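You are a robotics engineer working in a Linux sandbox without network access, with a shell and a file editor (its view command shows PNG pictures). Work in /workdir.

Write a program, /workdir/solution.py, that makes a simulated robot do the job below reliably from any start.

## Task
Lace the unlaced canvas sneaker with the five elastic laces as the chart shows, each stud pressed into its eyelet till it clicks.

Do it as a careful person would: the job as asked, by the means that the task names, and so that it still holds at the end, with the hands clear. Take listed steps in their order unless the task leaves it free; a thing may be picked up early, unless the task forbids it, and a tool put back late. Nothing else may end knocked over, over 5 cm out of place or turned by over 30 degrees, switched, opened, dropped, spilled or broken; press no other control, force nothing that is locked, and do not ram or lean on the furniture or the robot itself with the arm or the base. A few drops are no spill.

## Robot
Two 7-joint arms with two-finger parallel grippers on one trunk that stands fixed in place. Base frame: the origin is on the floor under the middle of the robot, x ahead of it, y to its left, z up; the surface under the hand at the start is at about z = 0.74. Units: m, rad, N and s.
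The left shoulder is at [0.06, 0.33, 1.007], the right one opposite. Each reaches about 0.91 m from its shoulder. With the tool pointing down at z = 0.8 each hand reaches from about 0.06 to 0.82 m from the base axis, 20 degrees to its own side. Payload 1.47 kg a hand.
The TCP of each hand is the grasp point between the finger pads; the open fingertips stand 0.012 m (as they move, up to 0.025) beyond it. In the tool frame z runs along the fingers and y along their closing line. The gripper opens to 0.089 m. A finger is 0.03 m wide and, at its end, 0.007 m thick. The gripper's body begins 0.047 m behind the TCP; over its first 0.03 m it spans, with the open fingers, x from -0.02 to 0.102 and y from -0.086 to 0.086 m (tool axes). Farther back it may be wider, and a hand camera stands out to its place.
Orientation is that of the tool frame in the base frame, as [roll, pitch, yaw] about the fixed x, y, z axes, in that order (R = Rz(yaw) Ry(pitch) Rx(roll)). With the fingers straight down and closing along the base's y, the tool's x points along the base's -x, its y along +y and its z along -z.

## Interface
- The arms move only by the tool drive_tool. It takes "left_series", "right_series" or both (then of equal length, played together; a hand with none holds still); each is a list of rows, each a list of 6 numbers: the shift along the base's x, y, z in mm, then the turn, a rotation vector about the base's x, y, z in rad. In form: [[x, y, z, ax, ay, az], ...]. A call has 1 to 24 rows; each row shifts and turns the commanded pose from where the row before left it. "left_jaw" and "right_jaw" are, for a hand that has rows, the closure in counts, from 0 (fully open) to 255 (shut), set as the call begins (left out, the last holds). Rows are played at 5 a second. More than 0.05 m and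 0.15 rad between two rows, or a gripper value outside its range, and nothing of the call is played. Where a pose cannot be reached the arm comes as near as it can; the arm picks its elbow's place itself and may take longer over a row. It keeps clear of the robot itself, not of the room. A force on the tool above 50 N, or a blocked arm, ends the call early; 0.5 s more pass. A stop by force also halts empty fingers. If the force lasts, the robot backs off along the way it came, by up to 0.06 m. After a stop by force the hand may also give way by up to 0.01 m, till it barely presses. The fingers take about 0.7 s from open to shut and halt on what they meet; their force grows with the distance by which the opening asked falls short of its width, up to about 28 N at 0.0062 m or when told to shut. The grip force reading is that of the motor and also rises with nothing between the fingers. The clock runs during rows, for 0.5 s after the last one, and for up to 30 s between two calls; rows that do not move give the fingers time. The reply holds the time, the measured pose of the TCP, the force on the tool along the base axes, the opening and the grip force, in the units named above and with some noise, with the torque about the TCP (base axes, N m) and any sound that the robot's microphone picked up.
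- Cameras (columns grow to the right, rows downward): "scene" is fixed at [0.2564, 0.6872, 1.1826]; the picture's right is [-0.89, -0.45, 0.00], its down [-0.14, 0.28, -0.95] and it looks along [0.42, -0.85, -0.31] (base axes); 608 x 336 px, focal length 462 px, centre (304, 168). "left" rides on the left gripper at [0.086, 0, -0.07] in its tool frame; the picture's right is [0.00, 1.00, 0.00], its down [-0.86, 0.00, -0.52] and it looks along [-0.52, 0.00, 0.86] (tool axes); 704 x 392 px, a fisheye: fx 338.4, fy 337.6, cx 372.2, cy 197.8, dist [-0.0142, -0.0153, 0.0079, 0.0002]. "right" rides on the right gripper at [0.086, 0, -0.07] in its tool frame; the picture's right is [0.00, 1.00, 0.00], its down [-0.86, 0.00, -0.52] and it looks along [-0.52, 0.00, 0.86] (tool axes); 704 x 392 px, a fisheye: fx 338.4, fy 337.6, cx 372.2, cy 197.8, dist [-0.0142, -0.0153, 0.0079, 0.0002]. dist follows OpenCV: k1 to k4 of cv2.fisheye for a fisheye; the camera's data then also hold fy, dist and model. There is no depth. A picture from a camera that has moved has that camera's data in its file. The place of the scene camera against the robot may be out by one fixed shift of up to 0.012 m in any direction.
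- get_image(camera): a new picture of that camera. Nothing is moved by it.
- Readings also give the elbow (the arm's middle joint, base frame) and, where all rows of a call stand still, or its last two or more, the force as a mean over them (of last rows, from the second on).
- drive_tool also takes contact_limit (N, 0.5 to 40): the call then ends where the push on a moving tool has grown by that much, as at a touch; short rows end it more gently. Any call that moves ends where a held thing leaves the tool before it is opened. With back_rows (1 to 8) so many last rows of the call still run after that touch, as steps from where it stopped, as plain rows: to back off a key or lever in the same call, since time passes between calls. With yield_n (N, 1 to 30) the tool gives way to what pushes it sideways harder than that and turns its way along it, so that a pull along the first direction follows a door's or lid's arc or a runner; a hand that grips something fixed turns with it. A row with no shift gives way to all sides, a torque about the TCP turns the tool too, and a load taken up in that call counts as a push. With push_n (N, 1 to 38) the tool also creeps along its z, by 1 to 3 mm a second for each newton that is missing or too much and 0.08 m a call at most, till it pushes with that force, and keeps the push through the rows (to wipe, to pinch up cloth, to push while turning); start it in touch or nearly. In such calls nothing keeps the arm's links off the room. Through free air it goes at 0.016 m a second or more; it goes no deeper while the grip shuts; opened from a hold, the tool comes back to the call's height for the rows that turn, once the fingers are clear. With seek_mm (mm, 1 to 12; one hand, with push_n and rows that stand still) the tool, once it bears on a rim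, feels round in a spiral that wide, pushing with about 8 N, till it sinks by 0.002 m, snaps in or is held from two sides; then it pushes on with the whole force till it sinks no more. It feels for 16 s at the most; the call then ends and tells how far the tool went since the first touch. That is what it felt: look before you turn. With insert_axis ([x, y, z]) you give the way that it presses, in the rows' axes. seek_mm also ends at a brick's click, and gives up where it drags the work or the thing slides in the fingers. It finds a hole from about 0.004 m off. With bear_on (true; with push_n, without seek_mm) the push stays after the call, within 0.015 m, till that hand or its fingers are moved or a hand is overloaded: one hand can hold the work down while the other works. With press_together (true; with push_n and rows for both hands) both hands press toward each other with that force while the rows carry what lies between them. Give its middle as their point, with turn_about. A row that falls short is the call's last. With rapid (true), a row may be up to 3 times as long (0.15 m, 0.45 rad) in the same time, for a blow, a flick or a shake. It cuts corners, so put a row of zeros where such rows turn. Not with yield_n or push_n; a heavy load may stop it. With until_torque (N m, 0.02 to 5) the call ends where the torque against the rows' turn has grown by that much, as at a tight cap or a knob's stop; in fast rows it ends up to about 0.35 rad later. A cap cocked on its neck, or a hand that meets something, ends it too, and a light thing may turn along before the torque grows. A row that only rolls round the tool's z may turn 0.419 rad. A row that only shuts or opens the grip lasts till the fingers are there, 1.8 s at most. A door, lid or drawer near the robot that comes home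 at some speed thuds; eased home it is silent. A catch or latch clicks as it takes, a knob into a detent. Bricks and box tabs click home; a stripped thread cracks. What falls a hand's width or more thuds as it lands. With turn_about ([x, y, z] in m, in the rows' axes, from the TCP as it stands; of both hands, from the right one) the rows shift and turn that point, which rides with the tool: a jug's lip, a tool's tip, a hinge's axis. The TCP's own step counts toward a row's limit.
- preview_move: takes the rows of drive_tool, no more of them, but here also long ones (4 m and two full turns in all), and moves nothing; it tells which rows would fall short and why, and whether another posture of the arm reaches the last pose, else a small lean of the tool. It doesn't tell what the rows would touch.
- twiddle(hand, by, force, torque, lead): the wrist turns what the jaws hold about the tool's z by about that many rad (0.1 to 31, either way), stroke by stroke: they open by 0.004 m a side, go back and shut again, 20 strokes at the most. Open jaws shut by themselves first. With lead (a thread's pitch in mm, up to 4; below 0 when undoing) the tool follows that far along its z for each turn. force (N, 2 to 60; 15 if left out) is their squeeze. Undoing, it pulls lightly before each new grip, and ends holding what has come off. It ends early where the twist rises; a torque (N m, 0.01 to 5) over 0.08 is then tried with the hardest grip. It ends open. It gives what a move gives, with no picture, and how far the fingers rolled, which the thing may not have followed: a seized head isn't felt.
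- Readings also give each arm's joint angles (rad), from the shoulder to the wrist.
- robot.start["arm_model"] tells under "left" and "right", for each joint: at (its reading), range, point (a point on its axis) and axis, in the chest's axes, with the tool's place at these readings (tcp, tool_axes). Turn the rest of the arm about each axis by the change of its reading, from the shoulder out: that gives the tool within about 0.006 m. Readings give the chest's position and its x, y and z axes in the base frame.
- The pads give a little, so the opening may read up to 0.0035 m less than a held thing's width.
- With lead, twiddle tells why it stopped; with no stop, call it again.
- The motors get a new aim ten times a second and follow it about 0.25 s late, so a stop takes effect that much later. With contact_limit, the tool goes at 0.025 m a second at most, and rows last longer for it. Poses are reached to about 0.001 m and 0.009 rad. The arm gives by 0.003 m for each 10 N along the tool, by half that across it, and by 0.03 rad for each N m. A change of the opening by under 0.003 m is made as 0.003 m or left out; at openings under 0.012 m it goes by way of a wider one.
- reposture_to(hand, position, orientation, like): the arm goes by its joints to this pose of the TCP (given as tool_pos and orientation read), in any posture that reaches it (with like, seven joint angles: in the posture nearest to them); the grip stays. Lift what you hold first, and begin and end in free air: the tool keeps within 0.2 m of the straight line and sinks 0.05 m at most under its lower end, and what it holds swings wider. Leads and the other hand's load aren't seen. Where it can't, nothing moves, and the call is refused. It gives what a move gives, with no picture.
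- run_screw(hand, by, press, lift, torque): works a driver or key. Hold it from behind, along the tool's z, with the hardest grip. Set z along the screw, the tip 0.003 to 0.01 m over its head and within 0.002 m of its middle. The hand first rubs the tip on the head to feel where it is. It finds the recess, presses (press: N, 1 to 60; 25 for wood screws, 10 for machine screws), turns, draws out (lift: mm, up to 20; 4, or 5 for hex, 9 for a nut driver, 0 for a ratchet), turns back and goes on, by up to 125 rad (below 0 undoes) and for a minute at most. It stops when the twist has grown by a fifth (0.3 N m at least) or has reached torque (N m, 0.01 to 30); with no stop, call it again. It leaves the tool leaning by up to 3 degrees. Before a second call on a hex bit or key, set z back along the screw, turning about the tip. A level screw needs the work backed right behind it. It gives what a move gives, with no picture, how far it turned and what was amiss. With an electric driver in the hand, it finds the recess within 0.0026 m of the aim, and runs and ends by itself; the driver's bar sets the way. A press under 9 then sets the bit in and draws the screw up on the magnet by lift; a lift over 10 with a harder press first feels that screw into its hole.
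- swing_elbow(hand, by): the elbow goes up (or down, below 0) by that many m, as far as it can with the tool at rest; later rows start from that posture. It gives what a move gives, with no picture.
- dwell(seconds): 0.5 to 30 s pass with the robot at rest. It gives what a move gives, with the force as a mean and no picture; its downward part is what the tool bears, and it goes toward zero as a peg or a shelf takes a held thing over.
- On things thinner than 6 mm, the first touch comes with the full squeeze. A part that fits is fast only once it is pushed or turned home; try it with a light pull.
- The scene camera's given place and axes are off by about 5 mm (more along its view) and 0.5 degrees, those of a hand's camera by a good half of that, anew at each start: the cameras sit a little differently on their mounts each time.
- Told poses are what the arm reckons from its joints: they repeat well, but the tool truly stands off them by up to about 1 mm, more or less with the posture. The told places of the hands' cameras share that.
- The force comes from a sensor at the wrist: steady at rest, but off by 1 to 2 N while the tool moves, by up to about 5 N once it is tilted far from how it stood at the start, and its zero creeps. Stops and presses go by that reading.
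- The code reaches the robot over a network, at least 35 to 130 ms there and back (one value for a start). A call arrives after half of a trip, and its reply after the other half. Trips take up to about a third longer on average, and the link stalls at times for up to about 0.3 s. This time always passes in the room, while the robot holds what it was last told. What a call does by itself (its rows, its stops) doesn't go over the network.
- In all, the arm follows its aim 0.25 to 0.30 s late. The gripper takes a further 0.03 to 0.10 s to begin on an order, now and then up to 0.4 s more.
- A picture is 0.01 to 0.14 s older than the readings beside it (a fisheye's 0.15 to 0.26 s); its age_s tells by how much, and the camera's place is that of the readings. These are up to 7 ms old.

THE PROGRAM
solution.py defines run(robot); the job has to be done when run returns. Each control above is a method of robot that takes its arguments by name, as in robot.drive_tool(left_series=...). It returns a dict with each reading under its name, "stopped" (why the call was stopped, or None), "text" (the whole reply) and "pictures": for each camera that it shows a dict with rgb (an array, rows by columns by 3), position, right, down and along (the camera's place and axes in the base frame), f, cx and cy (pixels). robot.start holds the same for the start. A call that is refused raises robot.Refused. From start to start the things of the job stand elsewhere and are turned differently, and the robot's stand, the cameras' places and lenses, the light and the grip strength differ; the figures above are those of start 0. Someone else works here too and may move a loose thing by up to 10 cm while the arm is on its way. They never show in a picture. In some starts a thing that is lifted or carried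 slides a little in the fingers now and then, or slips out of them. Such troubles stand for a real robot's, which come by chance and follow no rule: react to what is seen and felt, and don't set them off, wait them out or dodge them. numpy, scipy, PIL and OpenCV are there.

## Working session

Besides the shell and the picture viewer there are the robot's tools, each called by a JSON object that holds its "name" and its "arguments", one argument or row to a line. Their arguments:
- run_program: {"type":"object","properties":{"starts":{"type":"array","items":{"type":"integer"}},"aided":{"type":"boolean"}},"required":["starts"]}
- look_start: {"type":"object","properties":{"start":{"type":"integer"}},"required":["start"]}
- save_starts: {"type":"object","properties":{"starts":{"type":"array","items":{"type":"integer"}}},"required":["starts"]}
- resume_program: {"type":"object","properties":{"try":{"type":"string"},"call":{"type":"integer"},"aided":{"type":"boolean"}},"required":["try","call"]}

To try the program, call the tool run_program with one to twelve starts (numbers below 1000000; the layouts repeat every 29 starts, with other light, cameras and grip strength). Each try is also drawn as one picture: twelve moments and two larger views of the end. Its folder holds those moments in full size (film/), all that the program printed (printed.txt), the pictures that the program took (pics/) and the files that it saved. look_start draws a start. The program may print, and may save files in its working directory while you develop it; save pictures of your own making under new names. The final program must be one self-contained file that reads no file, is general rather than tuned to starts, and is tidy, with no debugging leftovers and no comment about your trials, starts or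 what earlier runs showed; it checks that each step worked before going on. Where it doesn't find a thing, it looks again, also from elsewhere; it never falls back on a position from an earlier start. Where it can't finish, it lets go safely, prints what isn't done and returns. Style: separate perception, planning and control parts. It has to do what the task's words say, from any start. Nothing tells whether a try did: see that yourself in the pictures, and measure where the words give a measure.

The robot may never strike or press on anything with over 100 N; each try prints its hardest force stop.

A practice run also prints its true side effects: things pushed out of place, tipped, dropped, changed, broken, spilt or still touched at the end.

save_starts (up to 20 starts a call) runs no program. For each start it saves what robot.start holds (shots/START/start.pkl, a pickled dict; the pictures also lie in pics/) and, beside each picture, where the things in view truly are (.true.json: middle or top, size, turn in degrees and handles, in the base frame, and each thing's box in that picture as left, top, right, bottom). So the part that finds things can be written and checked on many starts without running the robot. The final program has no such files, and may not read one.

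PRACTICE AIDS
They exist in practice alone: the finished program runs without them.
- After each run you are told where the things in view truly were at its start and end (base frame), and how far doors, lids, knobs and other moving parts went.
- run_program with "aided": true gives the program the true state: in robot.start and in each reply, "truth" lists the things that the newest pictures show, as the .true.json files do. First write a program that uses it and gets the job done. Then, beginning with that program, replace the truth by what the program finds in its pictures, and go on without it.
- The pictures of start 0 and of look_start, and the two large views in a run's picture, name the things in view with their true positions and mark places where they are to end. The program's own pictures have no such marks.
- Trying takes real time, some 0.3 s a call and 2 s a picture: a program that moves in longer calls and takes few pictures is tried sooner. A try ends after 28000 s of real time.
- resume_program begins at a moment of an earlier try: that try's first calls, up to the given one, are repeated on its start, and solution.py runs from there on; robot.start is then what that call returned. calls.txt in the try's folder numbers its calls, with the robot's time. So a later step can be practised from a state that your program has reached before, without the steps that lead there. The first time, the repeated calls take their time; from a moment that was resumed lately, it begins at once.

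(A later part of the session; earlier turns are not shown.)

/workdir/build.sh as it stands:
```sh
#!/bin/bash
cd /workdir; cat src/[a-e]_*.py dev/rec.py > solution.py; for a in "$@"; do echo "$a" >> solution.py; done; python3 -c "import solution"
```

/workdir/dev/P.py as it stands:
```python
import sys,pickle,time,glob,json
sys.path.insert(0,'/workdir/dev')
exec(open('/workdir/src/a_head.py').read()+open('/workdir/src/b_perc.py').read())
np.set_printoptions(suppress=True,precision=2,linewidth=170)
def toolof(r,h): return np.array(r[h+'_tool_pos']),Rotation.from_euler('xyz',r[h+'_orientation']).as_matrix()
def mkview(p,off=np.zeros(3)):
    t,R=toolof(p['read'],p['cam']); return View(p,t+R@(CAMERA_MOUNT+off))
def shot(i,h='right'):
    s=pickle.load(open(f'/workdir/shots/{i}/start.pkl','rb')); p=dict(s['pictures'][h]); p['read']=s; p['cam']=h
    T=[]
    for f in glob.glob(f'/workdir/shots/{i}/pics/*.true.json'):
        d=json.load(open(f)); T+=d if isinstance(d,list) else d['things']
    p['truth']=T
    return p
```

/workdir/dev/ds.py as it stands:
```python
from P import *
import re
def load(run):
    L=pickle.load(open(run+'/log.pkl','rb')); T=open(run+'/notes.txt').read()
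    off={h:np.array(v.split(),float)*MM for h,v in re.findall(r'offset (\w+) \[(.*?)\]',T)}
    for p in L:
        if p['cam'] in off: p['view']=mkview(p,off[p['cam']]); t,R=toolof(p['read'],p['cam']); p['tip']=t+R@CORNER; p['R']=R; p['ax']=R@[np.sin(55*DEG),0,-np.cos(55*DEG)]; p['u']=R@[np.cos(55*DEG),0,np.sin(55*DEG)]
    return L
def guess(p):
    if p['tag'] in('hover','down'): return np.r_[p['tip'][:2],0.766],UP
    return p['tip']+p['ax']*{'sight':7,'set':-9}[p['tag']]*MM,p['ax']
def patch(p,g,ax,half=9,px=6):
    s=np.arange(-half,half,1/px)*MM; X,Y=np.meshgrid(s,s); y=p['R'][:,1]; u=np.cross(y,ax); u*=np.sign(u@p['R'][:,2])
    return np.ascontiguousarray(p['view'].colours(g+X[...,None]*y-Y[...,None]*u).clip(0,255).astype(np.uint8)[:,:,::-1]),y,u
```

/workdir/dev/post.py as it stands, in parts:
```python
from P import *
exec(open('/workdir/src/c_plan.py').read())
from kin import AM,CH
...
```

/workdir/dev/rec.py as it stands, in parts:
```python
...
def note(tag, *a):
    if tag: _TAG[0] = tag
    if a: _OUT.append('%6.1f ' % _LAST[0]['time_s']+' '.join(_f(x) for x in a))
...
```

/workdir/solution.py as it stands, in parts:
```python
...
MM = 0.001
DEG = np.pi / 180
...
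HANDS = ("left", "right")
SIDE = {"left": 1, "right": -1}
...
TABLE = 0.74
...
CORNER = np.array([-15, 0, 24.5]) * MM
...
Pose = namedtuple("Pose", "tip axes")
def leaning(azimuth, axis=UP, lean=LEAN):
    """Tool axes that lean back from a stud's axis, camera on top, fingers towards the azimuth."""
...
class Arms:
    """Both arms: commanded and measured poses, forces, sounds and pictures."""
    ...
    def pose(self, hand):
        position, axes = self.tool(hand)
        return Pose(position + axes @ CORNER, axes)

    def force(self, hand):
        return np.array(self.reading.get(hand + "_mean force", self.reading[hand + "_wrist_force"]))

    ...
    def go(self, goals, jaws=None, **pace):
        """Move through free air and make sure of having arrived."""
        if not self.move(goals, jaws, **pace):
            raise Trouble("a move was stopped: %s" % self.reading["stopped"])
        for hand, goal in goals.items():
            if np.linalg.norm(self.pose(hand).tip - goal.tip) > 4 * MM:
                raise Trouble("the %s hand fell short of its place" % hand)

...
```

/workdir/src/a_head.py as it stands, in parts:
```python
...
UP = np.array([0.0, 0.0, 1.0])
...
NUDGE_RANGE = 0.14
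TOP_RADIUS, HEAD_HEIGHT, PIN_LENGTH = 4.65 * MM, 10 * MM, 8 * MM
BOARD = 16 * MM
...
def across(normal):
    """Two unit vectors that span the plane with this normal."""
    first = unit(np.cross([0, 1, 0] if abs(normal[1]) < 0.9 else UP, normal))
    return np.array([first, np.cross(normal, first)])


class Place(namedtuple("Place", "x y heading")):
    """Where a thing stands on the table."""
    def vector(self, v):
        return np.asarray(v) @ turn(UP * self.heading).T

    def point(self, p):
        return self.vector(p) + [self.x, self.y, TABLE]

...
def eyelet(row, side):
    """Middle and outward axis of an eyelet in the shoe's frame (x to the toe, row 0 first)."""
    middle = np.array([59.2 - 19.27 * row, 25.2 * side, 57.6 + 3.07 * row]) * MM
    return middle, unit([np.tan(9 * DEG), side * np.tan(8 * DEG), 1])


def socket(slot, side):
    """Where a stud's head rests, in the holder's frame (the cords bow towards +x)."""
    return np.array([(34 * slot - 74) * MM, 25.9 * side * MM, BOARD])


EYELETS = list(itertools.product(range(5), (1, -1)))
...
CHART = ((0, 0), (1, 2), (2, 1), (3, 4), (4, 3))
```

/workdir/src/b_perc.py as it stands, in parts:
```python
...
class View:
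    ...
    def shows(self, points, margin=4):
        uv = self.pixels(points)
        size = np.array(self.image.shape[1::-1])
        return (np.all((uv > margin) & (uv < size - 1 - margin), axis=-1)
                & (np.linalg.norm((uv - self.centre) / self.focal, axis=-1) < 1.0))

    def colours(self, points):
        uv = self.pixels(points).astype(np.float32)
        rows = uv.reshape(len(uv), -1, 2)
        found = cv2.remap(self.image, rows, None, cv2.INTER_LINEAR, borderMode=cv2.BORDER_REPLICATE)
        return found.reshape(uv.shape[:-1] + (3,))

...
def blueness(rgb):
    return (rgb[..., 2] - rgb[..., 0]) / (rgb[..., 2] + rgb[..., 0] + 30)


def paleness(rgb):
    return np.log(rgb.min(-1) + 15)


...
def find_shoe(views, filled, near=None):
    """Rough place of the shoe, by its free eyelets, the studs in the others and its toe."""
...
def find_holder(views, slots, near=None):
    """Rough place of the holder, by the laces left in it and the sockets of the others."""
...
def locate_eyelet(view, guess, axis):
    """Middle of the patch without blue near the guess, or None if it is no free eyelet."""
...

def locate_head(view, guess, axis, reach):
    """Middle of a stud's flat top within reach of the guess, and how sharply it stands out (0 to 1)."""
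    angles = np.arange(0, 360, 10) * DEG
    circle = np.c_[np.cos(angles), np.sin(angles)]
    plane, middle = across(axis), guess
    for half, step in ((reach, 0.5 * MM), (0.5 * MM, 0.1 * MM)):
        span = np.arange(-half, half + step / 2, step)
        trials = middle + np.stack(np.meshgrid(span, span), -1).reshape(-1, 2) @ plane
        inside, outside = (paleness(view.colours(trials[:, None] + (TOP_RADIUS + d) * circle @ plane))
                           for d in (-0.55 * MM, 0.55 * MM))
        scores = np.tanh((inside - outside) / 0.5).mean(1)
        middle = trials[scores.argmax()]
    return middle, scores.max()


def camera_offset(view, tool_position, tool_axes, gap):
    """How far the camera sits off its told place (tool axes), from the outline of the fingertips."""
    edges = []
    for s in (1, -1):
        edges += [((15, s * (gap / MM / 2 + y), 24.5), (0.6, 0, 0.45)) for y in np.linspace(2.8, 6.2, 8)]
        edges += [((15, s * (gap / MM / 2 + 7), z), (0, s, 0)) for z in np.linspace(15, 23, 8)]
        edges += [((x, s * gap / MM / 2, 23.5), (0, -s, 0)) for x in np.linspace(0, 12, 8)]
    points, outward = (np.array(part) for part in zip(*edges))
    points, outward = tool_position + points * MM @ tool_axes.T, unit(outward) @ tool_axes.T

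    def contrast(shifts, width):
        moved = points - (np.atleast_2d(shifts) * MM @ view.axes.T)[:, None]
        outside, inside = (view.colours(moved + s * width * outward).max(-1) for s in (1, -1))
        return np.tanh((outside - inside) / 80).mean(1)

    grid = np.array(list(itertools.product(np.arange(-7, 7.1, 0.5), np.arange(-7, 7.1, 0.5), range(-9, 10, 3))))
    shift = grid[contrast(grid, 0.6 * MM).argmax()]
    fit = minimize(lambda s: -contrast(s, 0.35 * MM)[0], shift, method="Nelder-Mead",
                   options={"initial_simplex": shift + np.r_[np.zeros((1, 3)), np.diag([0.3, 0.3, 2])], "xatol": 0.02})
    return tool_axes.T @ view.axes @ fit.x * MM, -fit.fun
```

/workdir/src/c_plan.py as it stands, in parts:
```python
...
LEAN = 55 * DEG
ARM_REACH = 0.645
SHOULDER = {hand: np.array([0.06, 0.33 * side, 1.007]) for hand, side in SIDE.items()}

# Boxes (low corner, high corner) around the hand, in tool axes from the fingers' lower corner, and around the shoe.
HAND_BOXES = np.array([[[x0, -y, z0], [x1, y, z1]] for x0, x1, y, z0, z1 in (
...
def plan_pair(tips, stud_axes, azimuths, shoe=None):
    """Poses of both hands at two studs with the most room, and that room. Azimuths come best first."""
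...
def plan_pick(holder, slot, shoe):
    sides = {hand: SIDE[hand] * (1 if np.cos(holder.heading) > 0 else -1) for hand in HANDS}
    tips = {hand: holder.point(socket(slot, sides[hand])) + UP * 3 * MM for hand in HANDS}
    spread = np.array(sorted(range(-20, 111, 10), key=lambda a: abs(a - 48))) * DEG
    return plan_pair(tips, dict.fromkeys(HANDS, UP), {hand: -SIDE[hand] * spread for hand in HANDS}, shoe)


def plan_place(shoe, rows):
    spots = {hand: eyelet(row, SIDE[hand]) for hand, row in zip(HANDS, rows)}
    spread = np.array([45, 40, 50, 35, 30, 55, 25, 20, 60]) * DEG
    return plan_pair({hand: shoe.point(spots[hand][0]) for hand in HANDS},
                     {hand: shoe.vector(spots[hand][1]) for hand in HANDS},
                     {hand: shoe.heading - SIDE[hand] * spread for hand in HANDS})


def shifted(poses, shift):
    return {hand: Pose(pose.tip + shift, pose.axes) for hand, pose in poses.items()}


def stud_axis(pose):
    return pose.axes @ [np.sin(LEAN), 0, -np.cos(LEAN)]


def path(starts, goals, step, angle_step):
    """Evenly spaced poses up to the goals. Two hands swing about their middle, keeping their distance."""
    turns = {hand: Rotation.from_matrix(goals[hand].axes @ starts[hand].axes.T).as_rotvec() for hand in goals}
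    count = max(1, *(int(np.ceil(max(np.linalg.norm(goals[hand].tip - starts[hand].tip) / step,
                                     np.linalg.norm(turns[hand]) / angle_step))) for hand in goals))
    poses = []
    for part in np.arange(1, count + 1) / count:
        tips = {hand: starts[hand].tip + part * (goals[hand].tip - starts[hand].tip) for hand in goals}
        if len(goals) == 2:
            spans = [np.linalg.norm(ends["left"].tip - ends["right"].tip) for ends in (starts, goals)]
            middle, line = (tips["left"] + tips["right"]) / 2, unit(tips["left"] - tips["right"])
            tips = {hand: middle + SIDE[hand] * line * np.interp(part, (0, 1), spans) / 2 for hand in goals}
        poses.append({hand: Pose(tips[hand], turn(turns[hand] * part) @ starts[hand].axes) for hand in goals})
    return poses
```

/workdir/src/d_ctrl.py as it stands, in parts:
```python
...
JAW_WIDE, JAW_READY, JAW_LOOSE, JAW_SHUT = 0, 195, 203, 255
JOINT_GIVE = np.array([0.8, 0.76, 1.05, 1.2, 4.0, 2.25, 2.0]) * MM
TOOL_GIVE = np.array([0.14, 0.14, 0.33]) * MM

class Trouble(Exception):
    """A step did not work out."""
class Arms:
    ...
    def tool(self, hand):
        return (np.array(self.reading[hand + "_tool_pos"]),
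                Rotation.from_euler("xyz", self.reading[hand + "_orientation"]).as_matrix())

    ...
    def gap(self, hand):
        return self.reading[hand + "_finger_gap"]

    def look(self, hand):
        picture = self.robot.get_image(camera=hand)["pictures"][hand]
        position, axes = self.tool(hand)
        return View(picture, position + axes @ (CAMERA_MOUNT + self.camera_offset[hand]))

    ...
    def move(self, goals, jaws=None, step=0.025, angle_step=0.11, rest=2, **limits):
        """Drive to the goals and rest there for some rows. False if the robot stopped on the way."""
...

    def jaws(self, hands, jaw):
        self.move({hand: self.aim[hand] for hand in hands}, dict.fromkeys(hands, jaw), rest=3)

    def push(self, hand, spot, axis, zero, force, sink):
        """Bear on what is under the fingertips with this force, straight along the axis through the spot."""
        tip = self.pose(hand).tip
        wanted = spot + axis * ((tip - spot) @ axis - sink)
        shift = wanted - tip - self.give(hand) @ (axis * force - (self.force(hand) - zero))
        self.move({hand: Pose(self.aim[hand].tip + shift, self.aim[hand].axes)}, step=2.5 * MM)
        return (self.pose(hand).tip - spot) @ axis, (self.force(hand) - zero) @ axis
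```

View /workdir/dev/z.png

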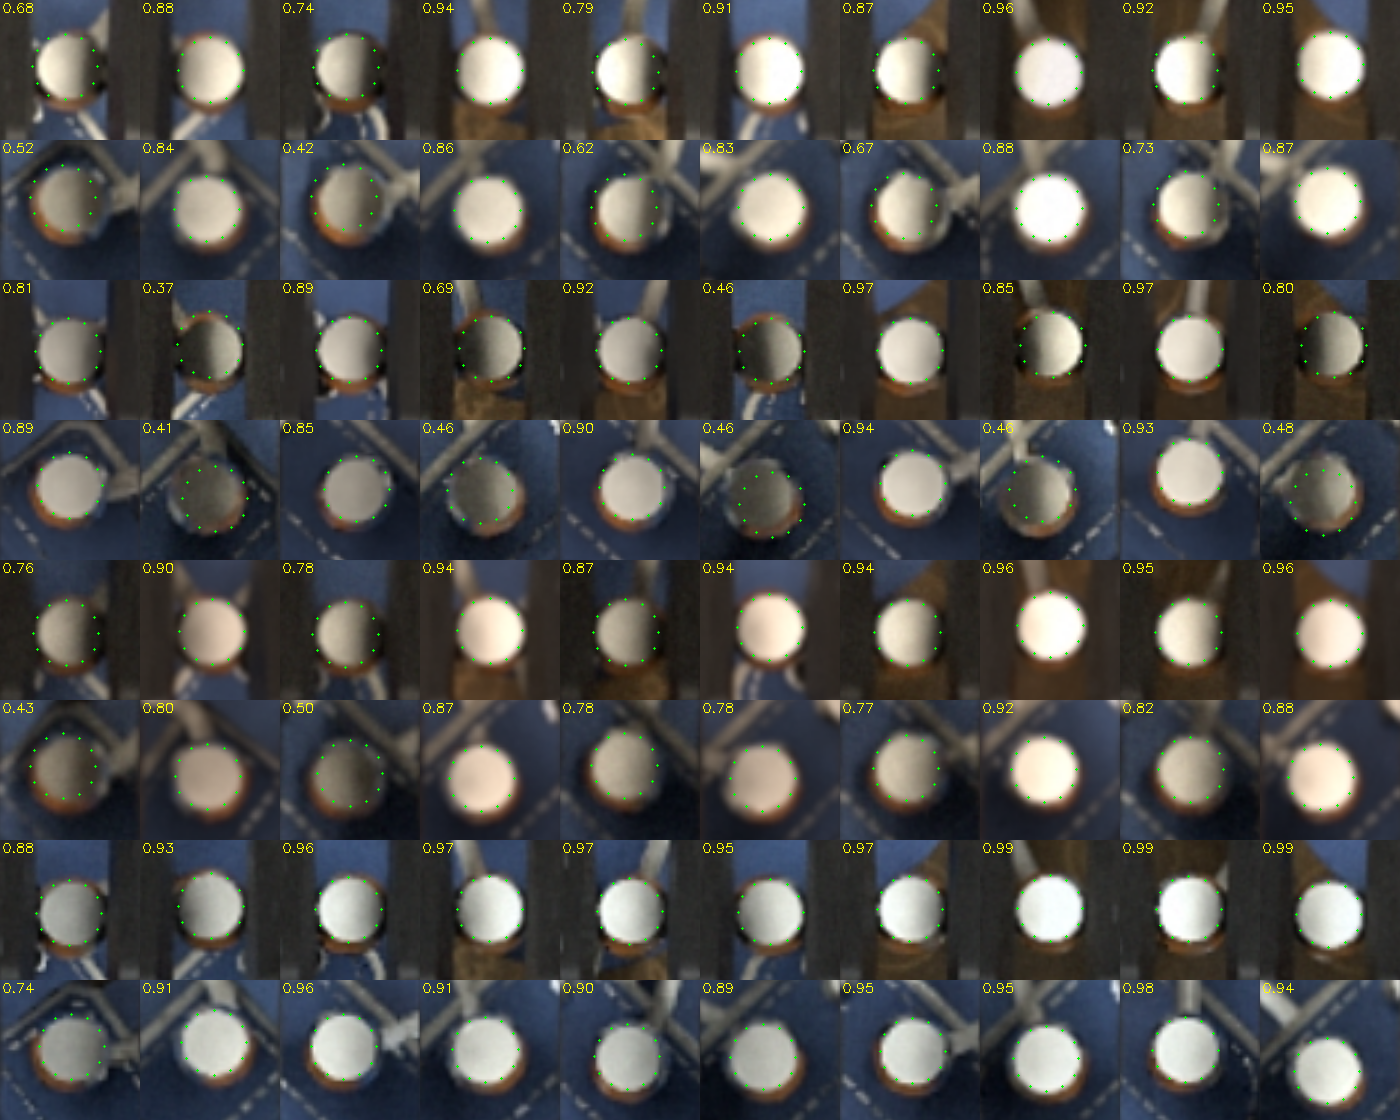

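```bash
cd /workdir && grep -n -B32 -A8 'press right 13.2\|press right 13.1' runs/018_start29/notes.txt | grep -v pic | cut -c1-220 | tail -42; grep -h 'call.*force\|snap.*force' runs/018*/notes.txt | cut -c1-330; grep -hE ' (hover|down) ' runs/018*/notes.txt | grep -v pic | awk '{print $7}' | sort -n | head -8 | xargs
```

```text
143- 222.5 grip err [[-0.01 0.57 0.10] [-1.15 -0.19 -0.28]]
144- 224.1 gaps [0.0113 0.0115]
147- 230.4 shoe (0.7080 -0.1280 -15.0) 0.99 room 12.00
148- 230.4 left (0.7066 -0.1288 -15.5) 4 rms 0.05 own [-0.03 -0.08 0.33]
149- 230.4 held left [-0.06 -0.63 -0.09] 0.87 0.0113
150- 230.4 right (0.7077 -0.1281 -15.9) 4 rms 0.07 own [-0.10 -0.02 0.13]
151- 230.4 held right [-0.20 -0.20 -0.28] 0.96 0.0115
152- 238.6 touch left 10.61 3.00 [0.19 0.22 -0.06]
153- 240.3 set left 9.63 7.25 [0.03 0.31 -0.04] 0
154- 241.9 set left 8.47 11.47 [0.84 -0.08 -0.15] 0
155- 247.4 touch right 10.56 3.08 [0.17 0.62 0.09]
156- 248.9 set right 10.02 7.01 [0.15 0.44 0.06] 0
157- 250.3 set right 9.73 12.37 [-0.01 0.37 0.07] 0
159- 255.6 standing left [0.87 0.60 -0.22] 0.67
161- 255.6 standing right [-0.10 0.10 0.03] 0.88
162- 261.0 press left 14.97 3.76 [-0.70 0.04 0.13]
163- 262.8 press left 14.69 11.33 [0.08 -1.69 0.15]
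164- 264.4 press left 14.11 15.41 [0.30 -1.70 0.10]
165- 266.1 press left 13.42 18.95 [0.32 -1.78 0.11]
166- 267.7 press left 12.93 22.88 [0.21 -2.17 0.17]
167- 269.3    call 184 [heard: snap]
168- 269.3 press left 9.37 25.16 [-0.72 0.34 0.10]
169- 269.3 snap 1 None
170- 275.2 press right 16.83 6.11 [0.86 0.55 -0.00]
171- 276.7 press right 16.17 10.90 [0.49 0.26 -0.01]
172- 278.1 press right 15.42 13.57 [0.99 -0.01 -0.12]
173- 279.6 press right 14.53 16.99 [2.02 0.95 -0.07]
174- 281.0 press right 13.45 21.35 [2.71 1.50 -0.05]
175: 282.4 press right 13.13 26.25 [2.89 1.68 -0.04]
176- 283.8 press right 13.06 30.59 [2.75 1.63 -0.03]
177: 285.3 press right 13.12 33.42 [2.69 1.70 -0.01]
178: 286.7 press right 13.20 39.59 [2.73 1.50 -0.05]
179- 288.1 snap 0 None
180- 290.6    call 197 [heard: snap]
183- 295.2 head [-4.20 -0.10 0.00] 0.80 room 10.64
185- 297.4 hover left [-4.30 -0.40 0.00] 0.94 tip [3.77 0.21 22.54]
 208.0    call 140 [heard: snap stopped in row 3 (right hand): the force on the tool passed its limit at 50 N (the readings are from after the stop); the commanded pose is now the measured one]
 208.0 snap 1 stopped in row 3 (right hand): the force on the tool passed its limit at 50 N (the readings are from after the stop); the commanded pose is now the measured one
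 132.2    call 92 [heard: snap stopped in row 5 (left hand): the force on the tool passed its limit at 50 N (the readings are from after the stop); the commanded pose is now the measured one]
 132.2 snap 1 stopped in row 5 (left hand): the force on the tool passed its limit at 50 N (the readings are from after the stop); the commanded pose is now the measured one
 283.9    call 203 [heard: snap stopped in row 2 (left hand): the force on the tool passed its limit at 50 N (the readings are from after the stop); the commanded pose is now the measured one]
 283.9 snap 1 stopped in row 2 (left hand): the force on the tool passed its limit at 50 N (the readings are from after the stop); the commanded pose is now the measured one
0.84 0.85 0.87 0.87 0.87 0.87 0.87 0.88
```

```bash
cd /workdir && cat > dev/x2.py <<'EOF'
ELBOW_OUT = [-0.98, 1.14, 1.74, 2.16, -1.72, 1.1, 1.1]
def run(robot):
    arms = Arms(robot)
    np.set_printoptions(precision=2, suppress=True)
    print([(np.array(robot.start[h+'_tool_pos']), np.array(robot.start[h+'_joint angles'])) for h in HANDS])
    def rep(hand, pose):
        try:
            r = robot.reposture_to(hand=hand, position=(pose.tip - pose.axes @ CORNER).tolist(), orientation=Rotation.from_matrix(pose.axes).as_euler('xyz').tolist(), like=ELBOW_OUT)
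        except robot.Refused as e:
            print('refused', e); return
        arms.reading = r; arms.aim[hand] = pose
        print(r['time_s'], hand, np.array(r[hand+'_joint angles']), (arms.pose(hand).tip-pose.tip)/MM, [l for l in r['text'].split('\n') if not l.startswith(('left', 'right', 'chest', 'time', 'stops so far', 'truth'))])
    for hand in HANDS:
        rep(hand, Pose(np.array([0.50, 0.22*SIDE[hand], TABLE+0.22]), leaning(-SIDE[hand]*15*DEG, lean=38*DEG)))
    ready = {hand: Pose(np.array([0.60, y, TABLE + 0.19]), leaning(-SIDE[hand] * 15 * DEG, lean=38 * DEG)) for hand, y in zip(HANDS, (0.12, -0.11))}
    arms.go(ready)
    for hand in HANDS:
        print(np.array(arms.reading[hand+'_joint angles'])); rep(hand, ready[hand])
    arms.go(ready); print([(arms.pose(h).tip-ready[h].tip)/MM for h in HANDS], [arms.force(h) for h in HANDS])
EOF
cat src/[a-d]_*.py dev/x2.py > solution.py
```

```text
(no output)
```

{"name": "run_program", "arguments": {
  "starts": [39,56],
  "aided": true
}}

```text
start 39: the program ran to its end; ended at 15 s after 6 calls; force stops 0; side effects: none; picture: runs/020_start39/film.png
truly, at the start (base frame, m): elastic lace middle [0.507, 0.06, 0.758]; lace stud middle [0.493, 0.083, 0.757], turned -78.0 degrees; lace stud middle [0.503, 0.032, 0.757], turned -78.0 degrees; elastic lace middle [0.541, 0.067, 0.758]; lace stud middle [0.526, 0.09, 0.757], turned -78.0 degrees; lace stud middle [0.537, 0.039, 0.757], turned -78.0 degrees; elastic lace middle [0.574, 0.074, 0.758]; lace stud middle [0.559, 0.097, 0.757], turned -78.0 degrees; lace stud middle [0.57, 0.046, 0.757], turned -78.0 degrees; elastic lace middle [0.607, 0.081, 0.758]; lace stud middle [0.592, 0.104, 0.757], turned -78.0 degrees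; lace stud middle [0.603, 0.053, 0.757], turned -78.0 degrees; elastic lace middle [0.641, 0.088, 0.758]; lace stud middle [0.626, 0.111, 0.757], turned -78.0 degrees; lace stud middle [0.636, 0.06, 0.757], turned -78.0 degrees; lace holder middle [0.571, 0.073, 0.748], turned -78.0 degrees
truly, at the end (base frame, m): elastic lace middle [0.507, 0.06, 0.758]; lace stud middle [0.493, 0.083, 0.757], turned -78.0 degrees; lace stud middle [0.503, 0.032, 0.757], turned -78.0 degrees; elastic lace middle [0.541, 0.067, 0.758]; lace stud middle [0.526, 0.09, 0.757], turned -78.0 degrees; lace stud middle [0.537, 0.039, 0.757], turned -78.0 degrees; elastic lace middle [0.574, 0.074, 0.758]; lace stud middle [0.559, 0.097, 0.757], turned -78.0 degrees; lace stud middle [0.57, 0.046, 0.757], turned -78.0 degrees; elastic lace middle [0.607, 0.081, 0.758]; lace stud middle [0.592, 0.104, 0.757], turned -78.0 degrees; lace stud middle [0.603, 0.053, 0.757], turned -78.0 degrees; elastic lace middle [0.641, 0.088, 0.758]; lace stud middle [0.626, 0.111, 0.757], turned -78.0 degrees; lace stud middle [0.636, 0.06, 0.757], turned -78.0 degrees; lace holder middle [0.571, 0.073, 0.748], turned -78.0 degrees
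[(array([0.43, 0.16, 1.04]), array([ 0.69, -0.25, -0.24,  2.08, -0.06,  1.3 , -2.67])), (array([ 0.36, -0.16,  1.09]), array([ 1.12, -0.51, -0.44,  2.1 , -0.21,  1.5 , -2.4 ]))]
4.8 left [-1.58  1.22  2.05  2.56 -1.51  1.07  0.94] [-0.34  0.25  0.27] []
9.3 right [-1.57  1.21  2.05  2.56 -1.5   1.08  0.94] [-0.11 -0.06  0.55] []
[-1.02  1.03  1.7   2.17 -1.66  0.99  1.1 ]
12.6 left [-1.01  1.09  1.72  2.17 -1.69  1.05  1.1 ] [-0.18  0.31 -0.54] []
[-0.99  1.04  1.69  2.15 -1.66  1.01  1.13]
13.4 right [-0.98  1.08  1.71  2.16 -1.68  1.05  1.12] [-0.09  0.32 -0.24] []
[array([-0.22, -0.1 , -0.03]), array([ 0.11,  0.12, -0.24])] [array([-0.54, -0.39,  0.5 ]), array([-0.17,  0.07, -0.14])]

start 56: the program ran to its end; ended at 17 s after 6 calls; force stops 0; side effects: none; picture: runs/020_start56/film.png
truly, at the start (base frame, m): elastic lace middle [0.657, -0.006, 0.758]; lace stud middle [0.661, -0.033, 0.757], turned -61.0 degrees; elastic lace middle [0.687, 0.011, 0.758]; lace stud middle [0.691, -0.017, 0.757], turned -61.0 degrees; elastic lace middle [0.717, 0.027, 0.758]; elastic lace middle [0.747, 0.044, 0.758]; elastic lace middle [0.776, 0.06, 0.758]; unlaced canvas sneaker middle [0.684, -0.148, 0.781], turned -82.0 degrees; laced canvas sneaker middle [0.74, -0.312, 0.781], turned -94.0 degrees; lace holder middle [0.714, 0.026, 0.748], turned -61.0 degrees
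truly, at the end (base frame, m): elastic lace middle [0.657, -0.006, 0.758]; lace stud middle [0.636, 0.012, 0.757], turned -61.0 degrees; lace stud middle [0.661, -0.033, 0.757], turned -61.0 degrees; elastic lace middle [0.687, 0.011, 0.758]; lace stud middle [0.666, 0.029, 0.757], turned -61.0 degrees; lace stud middle [0.691, -0.017, 0.757], turned -61.0 degrees; elastic lace middle [0.717, 0.027, 0.758]; lace stud middle [0.696, 0.045, 0.757], turned -61.0 degrees; lace stud middle [0.721, 0.0, 0.757], turned -61.0 degrees; elastic lace middle [0.747, 0.044, 0.758]; lace stud middle [0.725, 0.062, 0.757], turned -61.0 degrees; lace stud middle [0.751, 0.016, 0.757], turned -61.0 degrees; elastic lace middle [0.776, 0.06, 0.758]; lace stud middle [0.755, 0.078, 0.757], turned -61.0 degrees; lace stud middle [0.78, 0.033, 0.757], turned -61.0 degrees; unlaced canvas sneaker middle [0.684, -0.148, 0.781], turned -82.0 degrees
[(array([0.4 , 0.24, 1.05]), array([ 0.63, -0.47, -0.29,  2.22, -0.13,  1.37, -2.75])), (array([ 0.43, -0.17,  1.  ]), array([ 1.45, -0.4 , -0.9 ,  2.17, -0.33,  1.24, -2.44]))]
5.8 left [-1.57  1.22  2.05  2.56 -1.51  1.08  0.95] [0.21 0.06 0.06] []
11.1 right [-1.58  1.21  2.05  2.56 -1.51  1.07  0.94] [0.22 0.2  0.27] []
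[-1.02  1.03  1.7   2.17 -1.66  1.    1.11]
14.4 left [-1.01  1.09  1.72  2.17 -1.68  1.05  1.1 ] [-0.04 -0.3   0.16] []
[-0.99  1.04  1.69  2.15 -1.66  1.01  1.12]
15.2 right [-0.98  1.07  1.71  2.15 -1.68  1.04  1.11] [ 0.12  0.13 -0.05] []
[array([0.26, 0.  , 0.26]), array([ 0.22, -0.07, -0.05])] [array([-0.12, -0.16, -0.26]), array([-0.98,  0.35, -0.05])]
```

```bash
cd /workdir && python3 - <<'EOF'
import re
s=open('src/b_perc.py').read()
a=s.index('def locate_head('); b=s.index('def camera_offset(')
s=s[:a]+'''def best_disc(view, guess, directions, reach, axis, radius, shade):
    """Middle of the disc that stands out best within reach of the guess, and how sharply (0 to 1)."""
    angles = np.arange(0, 360, 10) * DEG
    circle = np.c_[np.cos(angles), np.sin(angles)] @ across(axis)
    middle = guess
    for half, step in ((reach, 0.5 * MM), (0.5 * MM, 0.1 * MM)):
        span = np.arange(-half, half + step / 2, step)
        trials = middle + np.array(list(itertools.product(span, repeat=len(directions)))) @ directions
        inside, outside = (shade(view.colours(trials[:, None] + (radius + d) * circle)) for d in (-0.55 * MM, 0.55 * MM))
        scores = np.tanh(inside - outside).mean(1)
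        middle = trials[scores.argmax()]
    return middle, scores.max()


def locate_resting(view, guess, reach):
    """The bright top of a stud in the holder."""
    return best_disc(view, guess, across(UP), reach, UP, TOP_RADIUS, lambda rgb: 2 * paleness(rgb))


def locate_held(view, guess, axis, ahead):
    """The top of a stud between the fingers, which leave it only one way to be off."""
    return best_disc(view, guess, ahead[None], 4 * MM, axis, TOP_RADIUS, lambda rgb: 2 * paleness(rgb))


def locate_standing(view, guess, axis, reach):
    """The head of a stud on the shoe: it may mirror something dark, but is never blue."""
    return best_disc(view, guess, across(axis), reach, axis, HEAD_RADIUS, lambda rgb: -8 * blueness(rgb))


'''+s[b:]
open('src/b_perc.py','w').write(s)
s=open('src/a_head.py').read()
s=s.replace('TOP_RADIUS, HEAD_HEIGHT, PIN_LENGTH = 4.65 * MM, 10 * MM, 8 * MM','TOP_RADIUS, HEAD_RADIUS, HEAD_HEIGHT = 4.65 * MM, 5.5 * MM, 10 * MM')
open('src/a_head.py','w').write(s)
EOF
cd dev && cat > t4.py <<'EOF'
from ds import *
rows=[]
for r in (29,32,47,42,43):
    L=load('/workdir/runs/018_start%d'%r)
    for tag in ('set',):
        row=[]
        for p in L:
            if p['tag']!=tag: continue
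            g,ax=guess(p); im,y,u=patch(p,g,ax,10,7); c,s=locate_standing(p['view'],g,ax,3*MM)
            for a in range(0,360,30): cv2.circle(im,(int(70+7*((c-g)@y/MM+5.5*np.cos(a*DEG))),int(70-7*((c-g)@u/MM+5.5*np.sin(a*DEG)))),1,(0,255,0),-1)
            cv2.putText(im,'%.2f'%s,(2,12),0,0.45,(0,255,255),1); row.append(im)
        rows.append(np.hstack(row[:10]))
    o=[]
    for p in L:
        if p['tag']=='sight':
            g,ax=guess(p); c,s=locate_held(p['view'],g,ax,p['u']); o.append('%.1f/%.2f'%((c-g)@p['u']/MM,s))
    print(r,*o)
    # final survey: heads
    V=[p['view'] for p in L[-2:]]; shoe,sc=find_shoe(V,EYELETS); print(' final',sc)
    for v in V:
        R=[locate_standing(v,shoe.point(eyelet(*k)[0]+eyelet(*k)[1]*8*MM),shoe.vector(eyelet(*k)[1]),3*MM) for k in EYELETS]; print('  ',np.array([x[1] for x in R]))
    V=[p['view'] for p in L[2:4]]; shoe,sc=find_shoe(V,[])
    for v in V:
        R=[locate_standing(v,shoe.point(eyelet(*k)[0]+eyelet(*k)[1]*8*MM),shoe.vector(eyelet(*k)[1]),3*MM) for k in EYELETS]; print('  empty',np.array([x[1] for x in R]))
cv2.imwrite('z.png',np.vstack(rows))
EOF
python3 t4.py
```

```text
29 0.4/0.55 0.0/0.88 0.4/0.65 -0.1/0.94 -0.4/0.70 -0.1/0.91 -0.1/0.82 -0.4/0.95 0.0/0.82 0.7/0.95
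 final 0.9964724779129028
   [0.36 0.06 0.38 0.14 0.38 0.12 0.44 0.11 0.48 0.07]
   [0.39 0.45 0.47 0.47 0.46 0.52 0.53 0.49 0.55 0.49]
  empty [0.26 0.13 0.12 0.2  0.14 0.17 0.14 0.2  0.11 0.24]
  empty [0.07 0.08 0.2  0.17 0.21 0.24 0.2  0.23 0.22 0.28]
32 -0.2/0.79 0.8/0.37 0.0/0.88 0.0/0.65 0.0/0.91 -0.4/0.42 -0.1/0.97 0.5/0.77 0.2/0.97 0.6/0.66
 final 0.995941698551178
   [0.43 0.09 0.43 0.08 0.47 0.1  0.49 0.16 0.46 0.16]
   [0.57 0.46 0.66 0.54 0.59 0.63 0.71 0.63 0.68 0.64]
  empty [0.2  0.33 0.11 0.36 0.11 0.29 0.15 0.32 0.15 0.31]
  empty [0.19 0.15 0.22 0.16 0.25 0.19 0.21 0.22 0.25 0.25]
47 -0.5/0.66 -0.2/0.88 -0.5/0.64 -0.1/0.94 -0.5/0.77 0.3/0.94 -0.4/0.92 0.6/0.96 -0.3/0.94 -0.5/0.96
 final 0.9969366788864136
   [0.31 0.13 0.32 0.18 0.32 0.16 0.35 0.15 0.41 0.14]
   [0.42 0.45 0.53 0.55 0.57 0.56 0.58 0.53 0.54 0.52]
  empty [0.25 0.19 0.12 0.21 0.15 0.22 0.14 0.22 0.14 0.19]
  empty [0.08 0.11 0.18 0.19 0.25 0.2  0.2  0.24 0.22 0.28]
42 -0.6/0.88 0.5/0.92 -0.1/0.95 0.1/0.97 -0.2/0.97 -0.3/0.95 0.2/0.97 0.2/0.99 0.1/0.98 -0.6/0.99
 final 0.9998362064361572
   [0.4  0.09 0.55 0.25 0.52 0.3  0.55 0.28 0.6  0.27]
   [0.46 0.56 0.61 0.57 0.53 0.68 0.58 0.66 0.55 0.76]
  empty [0.24 0.09 0.15 0.07 0.18 0.05 0.17 0.07 0.19 0.08]
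  empty [0.13 0.15 0.22 0.27 0.27 0.25 0.22 0.28 0.2  0.29]
43 0.4/0.95 -0.3/0.78 0.3/0.95 0.0/0.90 0.2/0.96 -0.1/0.78 0.5/0.98 -0.3/0.95 0.7/0.98 0.6/0.95
 final 0.9985663294792175
   [0.45 0.22 0.49 0.27 0.54 0.34 0.54 0.28 0.52 0.29]
   [0.49 0.52 0.56 0.58 0.6  0.63 0.55 0.61 0.58 0.68]
  empty [ 0.21  0.03  0.25 -0.01  0.3  -0.01  0.21  0.02  0.16  0.06]
  empty [0.11 0.12 0.17 0.22 0.2  0.24 0.23 0.22 0.18 0.26]
```

View /workdir/dev/z.png

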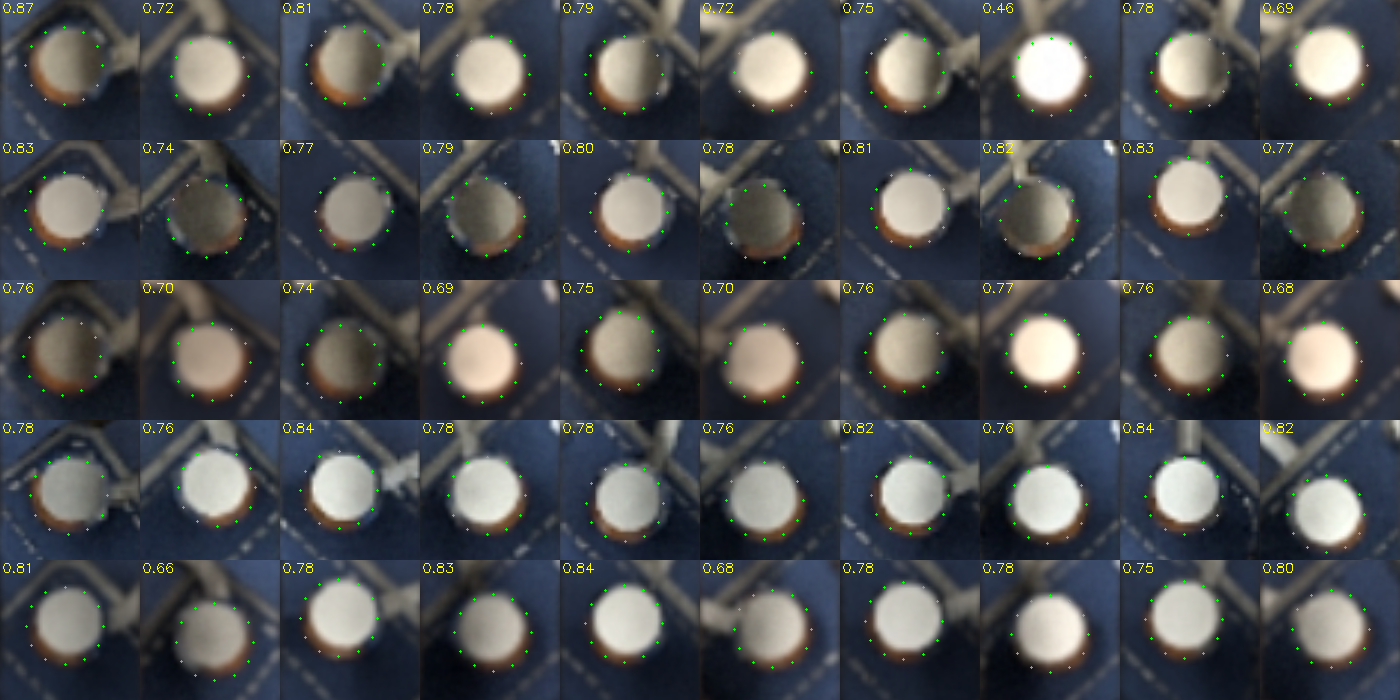

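```bash
cd /workdir && cp -r src src_v1 && python3 - <<'EOF'
s=open('src/b_perc.py').read()
s=s.replace('''def camera_offset(''','''def free_eyelets(view, shoe, filled):
    """The free eyelets that show close to where a shoe in this place has them."""
    found = {key: locate_eyelet(view, *shoe_eyelet(shoe, key)) for key in EYELETS if key not in filled}
    return {key: middle for key, middle in found.items() if middle is not None}


def seated_studs(view, shoe, keys):
    """Those of the given eyelets that show a stud's head on them."""
    found = []
    for key in keys:
        middle, axis = shoe_eyelet(shoe, key)
        guess = middle + axis * 0.7 * HEAD_HEIGHT
        head, score = locate_standing(view, guess, axis, 3 * MM)
        if score > 0.35 and np.linalg.norm(head - guess) < 3 * MM and view.shows(head):
            found.append(key)
    return found


def fit_shoe(eyelets, rough):
    """The place of the shoe that fits these measured eyelets best."""
    def misfit(place):
        gaps = [(shoe_eyelet(Place(*place), key)[0] - middle)[:2] for key, middle in eyelets.items()]
        return np.r_[np.concatenate(gaps), (place[2] - rough.heading) * 3 * MM]

    return Place(*least_squares(misfit, rough, loss="soft_l1", f_scale=0.3 * MM).x)


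def camera_offset(''')
open('src/b_perc.py','w').write(s)

s=open('src/a_head.py').read()
s=s.replace('''def socket(''','''def shoe_eyelet(shoe, key):
    middle, axis = eyelet(*key)
    return shoe.point(middle), shoe.vector(axis)


def socket(''')
open('src/a_head.py','w').write(s)

s=open('src/c_plan.py').read()
s=s.replace('''def path(''','''def stud_ahead(pose):
    return pose.axes @ [np.cos(LEAN), 0, np.sin(LEAN)]


def raised(pose, height):
    return Pose(pose.tip + stud_axis(pose) * height, pose.axes)


def at_height(poses, height):
    return shifted(poses, UP * (TABLE + height - min(pose.tip[2] for pose in poses.values())))


def next_landing(misses):
    """The offset at which a pin most likely drops into its eyelet, given those at which it did not."""
    grid = np.array(list(itertools.product(np.arange(-6, 6.1, 0.5) * MM, repeat=2)))
    belief = 1 / (1 + (np.linalg.norm(grid, axis=1) / (2 * MM)) ** 2) ** 2
    for miss in misses:
        belief = belief * np.where(np.linalg.norm(grid - miss, axis=1) < CAPTURE, 0.03, 1)
    return grid[((np.linalg.norm(grid[:, None] - grid, axis=2) < CAPTURE) @ belief).argmax()]


def path(''').replace('ARM_REACH = 0.645','''ARM_REACH = 0.645
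CAPTURE = 1.9 * MM
GRIP_HEIGHT = 3 * MM
TRAVEL_HEIGHT = 0.125''').replace('+ UP * 3 * MM for hand','+ UP * GRIP_HEIGHT for hand')
s=s.replace('''    spots = {hand: eyelet(row, SIDE[hand]) for hand, row in zip(HANDS, rows)}
''','''    spots = {hand: shoe_eyelet(shoe, key) for hand, key in keys.items()}
''').replace('def plan_place(shoe, rows)','def plan_place(shoe, keys)').replace('''    return plan_pair({hand: shoe.point(spots[hand][0]) for hand in HANDS},
                     {hand: shoe.vector(spots[hand][1]) for hand in HANDS},
''','''    return plan_pair({hand: spots[hand][0] for hand in HANDS}, {hand: spots[hand][1] for hand in HANDS},
''')
open('src/c_plan.py','w').write(s)

s=open('src/d_ctrl.py').read()
s=s.replace('''    def jaws(self''','''    def elbow_out(self, hand, pose):
        """Take the pose with the elbow out, a posture from which the wrist never passes through straight."""
        self.reading = self.robot.reposture_to(
            hand=hand, position=(pose.tip - pose.axes @ CORNER).tolist(),
            orientation=Rotation.from_matrix(pose.axes).as_euler("xyz").tolist(), like=ELBOW_OUT)
        self.aim[hand] = self.pose(hand) if self.reading["stopped"] else pose

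    def jaws(self''').replace('TOOL_GIVE = ','ELBOW_OUT = [-0.98, 1.14, 1.74, 2.16, -1.72, 1.1, 1.1]\nTOOL_GIVE = ')
open('src/d_ctrl.py','w').write(s)
EOF
cat > src/e_job.py <<'EOF'


# ------------------------------------------------------------------- the job

def overhead(x, ys, height):
    return {hand: Pose(np.array([x, y, TABLE + height]), leaning(-SIDE[hand] * 15 * DEG, lean=38 * DEG))
            for hand, y in zip(HANDS, ys)}


HOME = overhead(0.50, (0.22, -0.22), 0.22)
LOOKOUTS = (overhead(0.60, (0.12, -0.11), 0.19), overhead(0.68, (0.07, -0.16), 0.21),
            overhead(0.54, (0.19, -0.04), 0.21), overhead(0.58, (0.02, -0.21), 0.24))


def moved(a, b):
    return np.hypot(a.x - b.x, a.y - b.y) + 0.16 * abs(np.sin((a.heading - b.heading) / 2))


class Job:
    def __init__(self, robot):
        self.arms = Arms(robot)
        self.shoe = self.holder = None
        self.slots = list(range(len(CHART)))
        self.filled = []

    def prepare(self):
        arms = self.arms
        arms.go({hand: Pose(np.array([0.45, 0.26 * SIDE[hand], TABLE + 0.27]), arms.aim[hand].axes) for hand in HANDS},
                dict.fromkeys(HANDS, JAW_READY))
        for hand in HANDS:
            arms.elbow_out(hand, HOME[hand])
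        arms.go(HOME)
        for hand in HANDS:
            note('calib')
            arms.camera_offset[hand], score = camera_offset(arms.look(hand), *arms.tool(hand), arms.gap(hand))
            note(None, 'offset', hand, arms.camera_offset[hand] / MM, score)

    def survey(self):
        arms, views = self.arms, []
        for lookout in LOOKOUTS:
            arms.go(lookout, dict.fromkeys(HANDS, JAW_WIDE))
            if lookout is LOOKOUTS[0]:
                for hand in HANDS:
                    if np.abs(np.subtract(arms.reading[hand + "_joint angles"], ELBOW_OUT)).max() > 0.15:
                        arms.elbow_out(hand, lookout[hand])
                arms.go(lookout, rest=1)
            note('survey')
            views = [arms.look(hand) for hand in HANDS]
            shoe, shoe_score = find_shoe(views, self.filled, self.shoe)
            holder, holder_score = find_holder(views, self.slots, self.holder)
            note(None, 'shoe', shoe, shoe_score, 'holder', holder, holder_score)
            if shoe_score > 0.7 and (holder_score > 0.6 or not self.slots):
                self.shoe, self.holder = shoe, holder
                return views
        raise Trouble("the shoe or the holder cannot be found")

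    def centre_on_studs(self, grips, reach):
        centred = {}
        for hand, grip in grips.items():
            top = grip.tip + UP * (HEAD_HEIGHT - GRIP_HEIGHT)
            found, score = locate_resting(self.arms.look(hand), top, reach)
            note(None, 'rest', hand, (found - top) / MM, score, 'tip', (self.arms.pose(hand).tip - grip.tip) / MM)
            if score < 0.45:
                raise Trouble("no stud under the %s hand" % hand)
            centred[hand] = Pose(grip.tip + found - top, grip.axes)
        return centred

    def pick(self, slot):
        arms = self.arms
        grips, room = plan_pick(self.holder, slot, self.shoe)
        note(None, 'pick room', room / MM)
        arms.go(at_height(grips, TRAVEL_HEIGHT), dict.fromkeys(HANDS, JAW_READY))
        note('holder')
        self.centre_on_studs({"left": grips["left"]}, 7 * MM)
        arms.go(shifted(grips, UP * 22 * MM), contact_limit=8)
        note('hover')
        grips = self.centre_on_studs(grips, 7 * MM)
        arms.go(grips, step=6 * MM, rest=3)
        note('down')
        grips = self.centre_on_studs(grips, 2 * MM)
        for _ in range(3):
            errors = {hand: arms.pose(hand).tip - grips[hand].tip for hand in HANDS}
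            off = [hand for hand in HANDS if np.any(np.abs(errors[hand] @ grips[hand].axes) > np.array([0.7, 0.35, 0.7]) * MM)]
            if not off:
                break
            arms.go({hand: Pose(arms.aim[hand].tip - 0.7 * errors[hand], grips[hand].axes) for hand in off})
        note(None, 'grip err', [(arms.pose(hand).tip - grips[hand].tip) @ grips[hand].axes / MM for hand in HANDS])
        arms.jaws(HANDS, JAW_SHUT)
        note(None, 'gaps', [arms.gap(hand) for hand in HANDS])
        arms.go(shifted(arms.aim, UP * 15 * MM), step=4 * MM, rest=0)
        arms.go(at_height(grips, TRAVEL_HEIGHT), rest=0)
        self.slots.remove(slot)

    def sight(self, keys):
        arms = self.arms
        for _ in range(3):
            places, room = plan_place(self.shoe, keys)
            arms.go(at_height(shifted(places, self.shoe.vector([-0.055, 0, 0])), TRAVEL_HEIGHT), step=0.02, angle_step=0.08, rest=3)
            note('sight')
            views = {hand: arms.look(hand) for hand in HANDS}
            before = self.shoe
            self.shoe, score = find_shoe(views.values(), self.filled, before)
            note(None, 'shoe', self.shoe, score, 'room', room / MM)
            if moved(before, self.shoe) < 8 * MM:
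                break
        places, room = plan_place(self.shoe, keys)
        rough = self.shoe
        for hand in HANDS:
            seen = free_eyelets(views[hand], rough, self.filled)
            self.shoe = fit_shoe(seen, rough)
            pose = arms.pose(hand)
            top = raised(pose, HEAD_HEIGHT - GRIP_HEIGHT).tip
            found, score = locate_held(views[hand], top, stud_axis(pose), stud_ahead(pose))
            off = (found - top) @ stud_ahead(pose)
            note(None, 'fit', hand, self.shoe, len(seen), 'held', off / MM, score, arms.gap(hand))
            places[hand] = Pose(shoe_eyelet(self.shoe, keys[hand])[0] - stud_ahead(places[hand]) * off, places[hand].axes)
        return places

    def set_stud(self, hand, place):
        arms, axis = self.arms, stud_axis(place)
        plane, misses = across(axis), []
        for _ in range(8):
            spot = place.tip + next_landing(misses) @ plane
            arms.go({hand: Pose(spot + axis * 15.5 * MM, place.axes)}, step=2 * MM)
            zero, snaps = arms.force(hand), arms.snaps
            touch, force = arms.push(hand, spot, axis, zero, 0, 2.5 * MM)
            while force < 2 and touch > 6 * MM:
                touch, force = arms.push(hand, spot, axis, zero, 3, 1.5 * MM)
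            misses.append(plane @ (arms.pose(hand).tip - place.tip))
            note(None, 'touch', hand, touch / MM, force, (arms.pose(hand).tip - place.tip - axis * touch) / MM)
            height = touch
            for wanted in (8, 12):
                height, force = arms.push(hand, arms.pose(hand).tip - axis * height, axis, zero, wanted, 0.5 * MM)
                note(None, 'set', hand, height / MM, force, (arms.pose(hand).tip - place.tip - axis * height) / MM, arms.snaps - snaps)
                if arms.snaps > snaps:
                    break
            spot = arms.pose(hand).tip - axis * height
            arms.push(hand, spot, axis, zero, 1.5, 0)
            if arms.snaps > snaps or touch - height > 0.6 * MM:
                return Pose(spot, place.axes), arms.snaps > snaps
        raise Trouble("the %s stud does not find its eyelet" % hand)

    def press_stud(self, hand, place, clicked):
        arms, axis = self.arms, stud_axis(place)
        arms.go({hand: raised(place, (13 if clicked else 18) * MM)}, step=2.5 * MM)
        zero, snaps = arms.force(hand), arms.snaps
        height, force = arms.push(hand, place.tip, axis, zero, 5, 2 * MM)
        for wanted in range(10, 41, 3):
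            off = arms.pose(hand).tip - place.tip - axis * height
            note(None, 'press', hand, height / MM, force, off / MM, (arms.force(hand) - zero - force * axis))
            if arms.snaps > snaps or arms.reading["stopped"] or (clicked and force > 6) or np.linalg.norm(off) > 3 * MM:
                break
            height, force = arms.push(hand, place.tip + off, axis, zero, wanted, 0.3 * MM)
        note(None, 'snap', arms.snaps - snaps, arms.reading["stopped"])
        arms.move({hand: raised(place, 24 * MM)}, step=6 * MM, rest=1)
        return arms.snaps > snaps or (clicked and height < HEAD_HEIGHT + 1.5 * MM)

    def lace(self, rows):
        arms = self.arms
        keys = {hand: (row, SIDE[hand]) for hand, row in zip(HANDS, rows)}
        self.survey()
        self.pick(min(self.slots, key=lambda slot: self.holder.point(socket(slot, 0))[0]))
        places = self.sight(keys)
        arms.go({hand: raised(place, 38 * MM) for hand, place in places.items()}, step=0.015)
        for hand in HANDS:
            note('above')
            view = arms.look(hand)
            seen = free_eyelets(view, self.shoe, self.filled)
            note(None, 'above', hand, len(seen), len(seated_studs(view, self.shoe, self.filled)), seen and (shoe_eyelet(fit_shoe(seen, self.shoe), keys[hand])[0] - places[hand].tip) / MM)
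        arms.go({hand: raised(place, 20 * MM) for hand, place in places.items()}, step=5 * MM, rest=0)
        clicked = {}
        for hand in HANDS:
            places[hand], clicked[hand] = self.set_stud(hand, places[hand])
        for hand in HANDS:
            for _ in range(3):
                arms.jaws(HANDS, JAW_LOOSE)
                arms.go({hand: raised(place, 24 * MM) for hand, place in places.items()}, step=4 * MM)
                place = places[hand]
                head = raised(place, (8 if clicked[hand] else 12) * MM).tip
                note('set')
                found, score = locate_standing(arms.look(hand), head, stud_axis(place), 3 * MM)
                note(None, 'standing', hand, (found - head) / MM, score)
                arms.jaws([hand], JAW_SHUT)
                if self.press_stud(hand, Pose(place.tip + found - head, place.axes), clicked[hand]):
                    break
            else:
                raise Trouble("the %s stud did not click" % hand)
        self.filled += keys.values()
        arms.go(at_height(places, TRAVEL_HEIGHT), dict.fromkeys(HANDS, JAW_READY), step=0.015)


def run(robot):
    job = Job(robot)
    job.prepare()
    for rows in CHART:
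        job.lace(rows)
    views = job.survey()
    note(None, 'final', [(len(seated_studs(view, job.shoe, EYELETS)), len(free_eyelets(view, job.shoe, []))) for view in views])
    job.arms.go(HOME)
EOF
./build.sh
```

```text
(no output)
```

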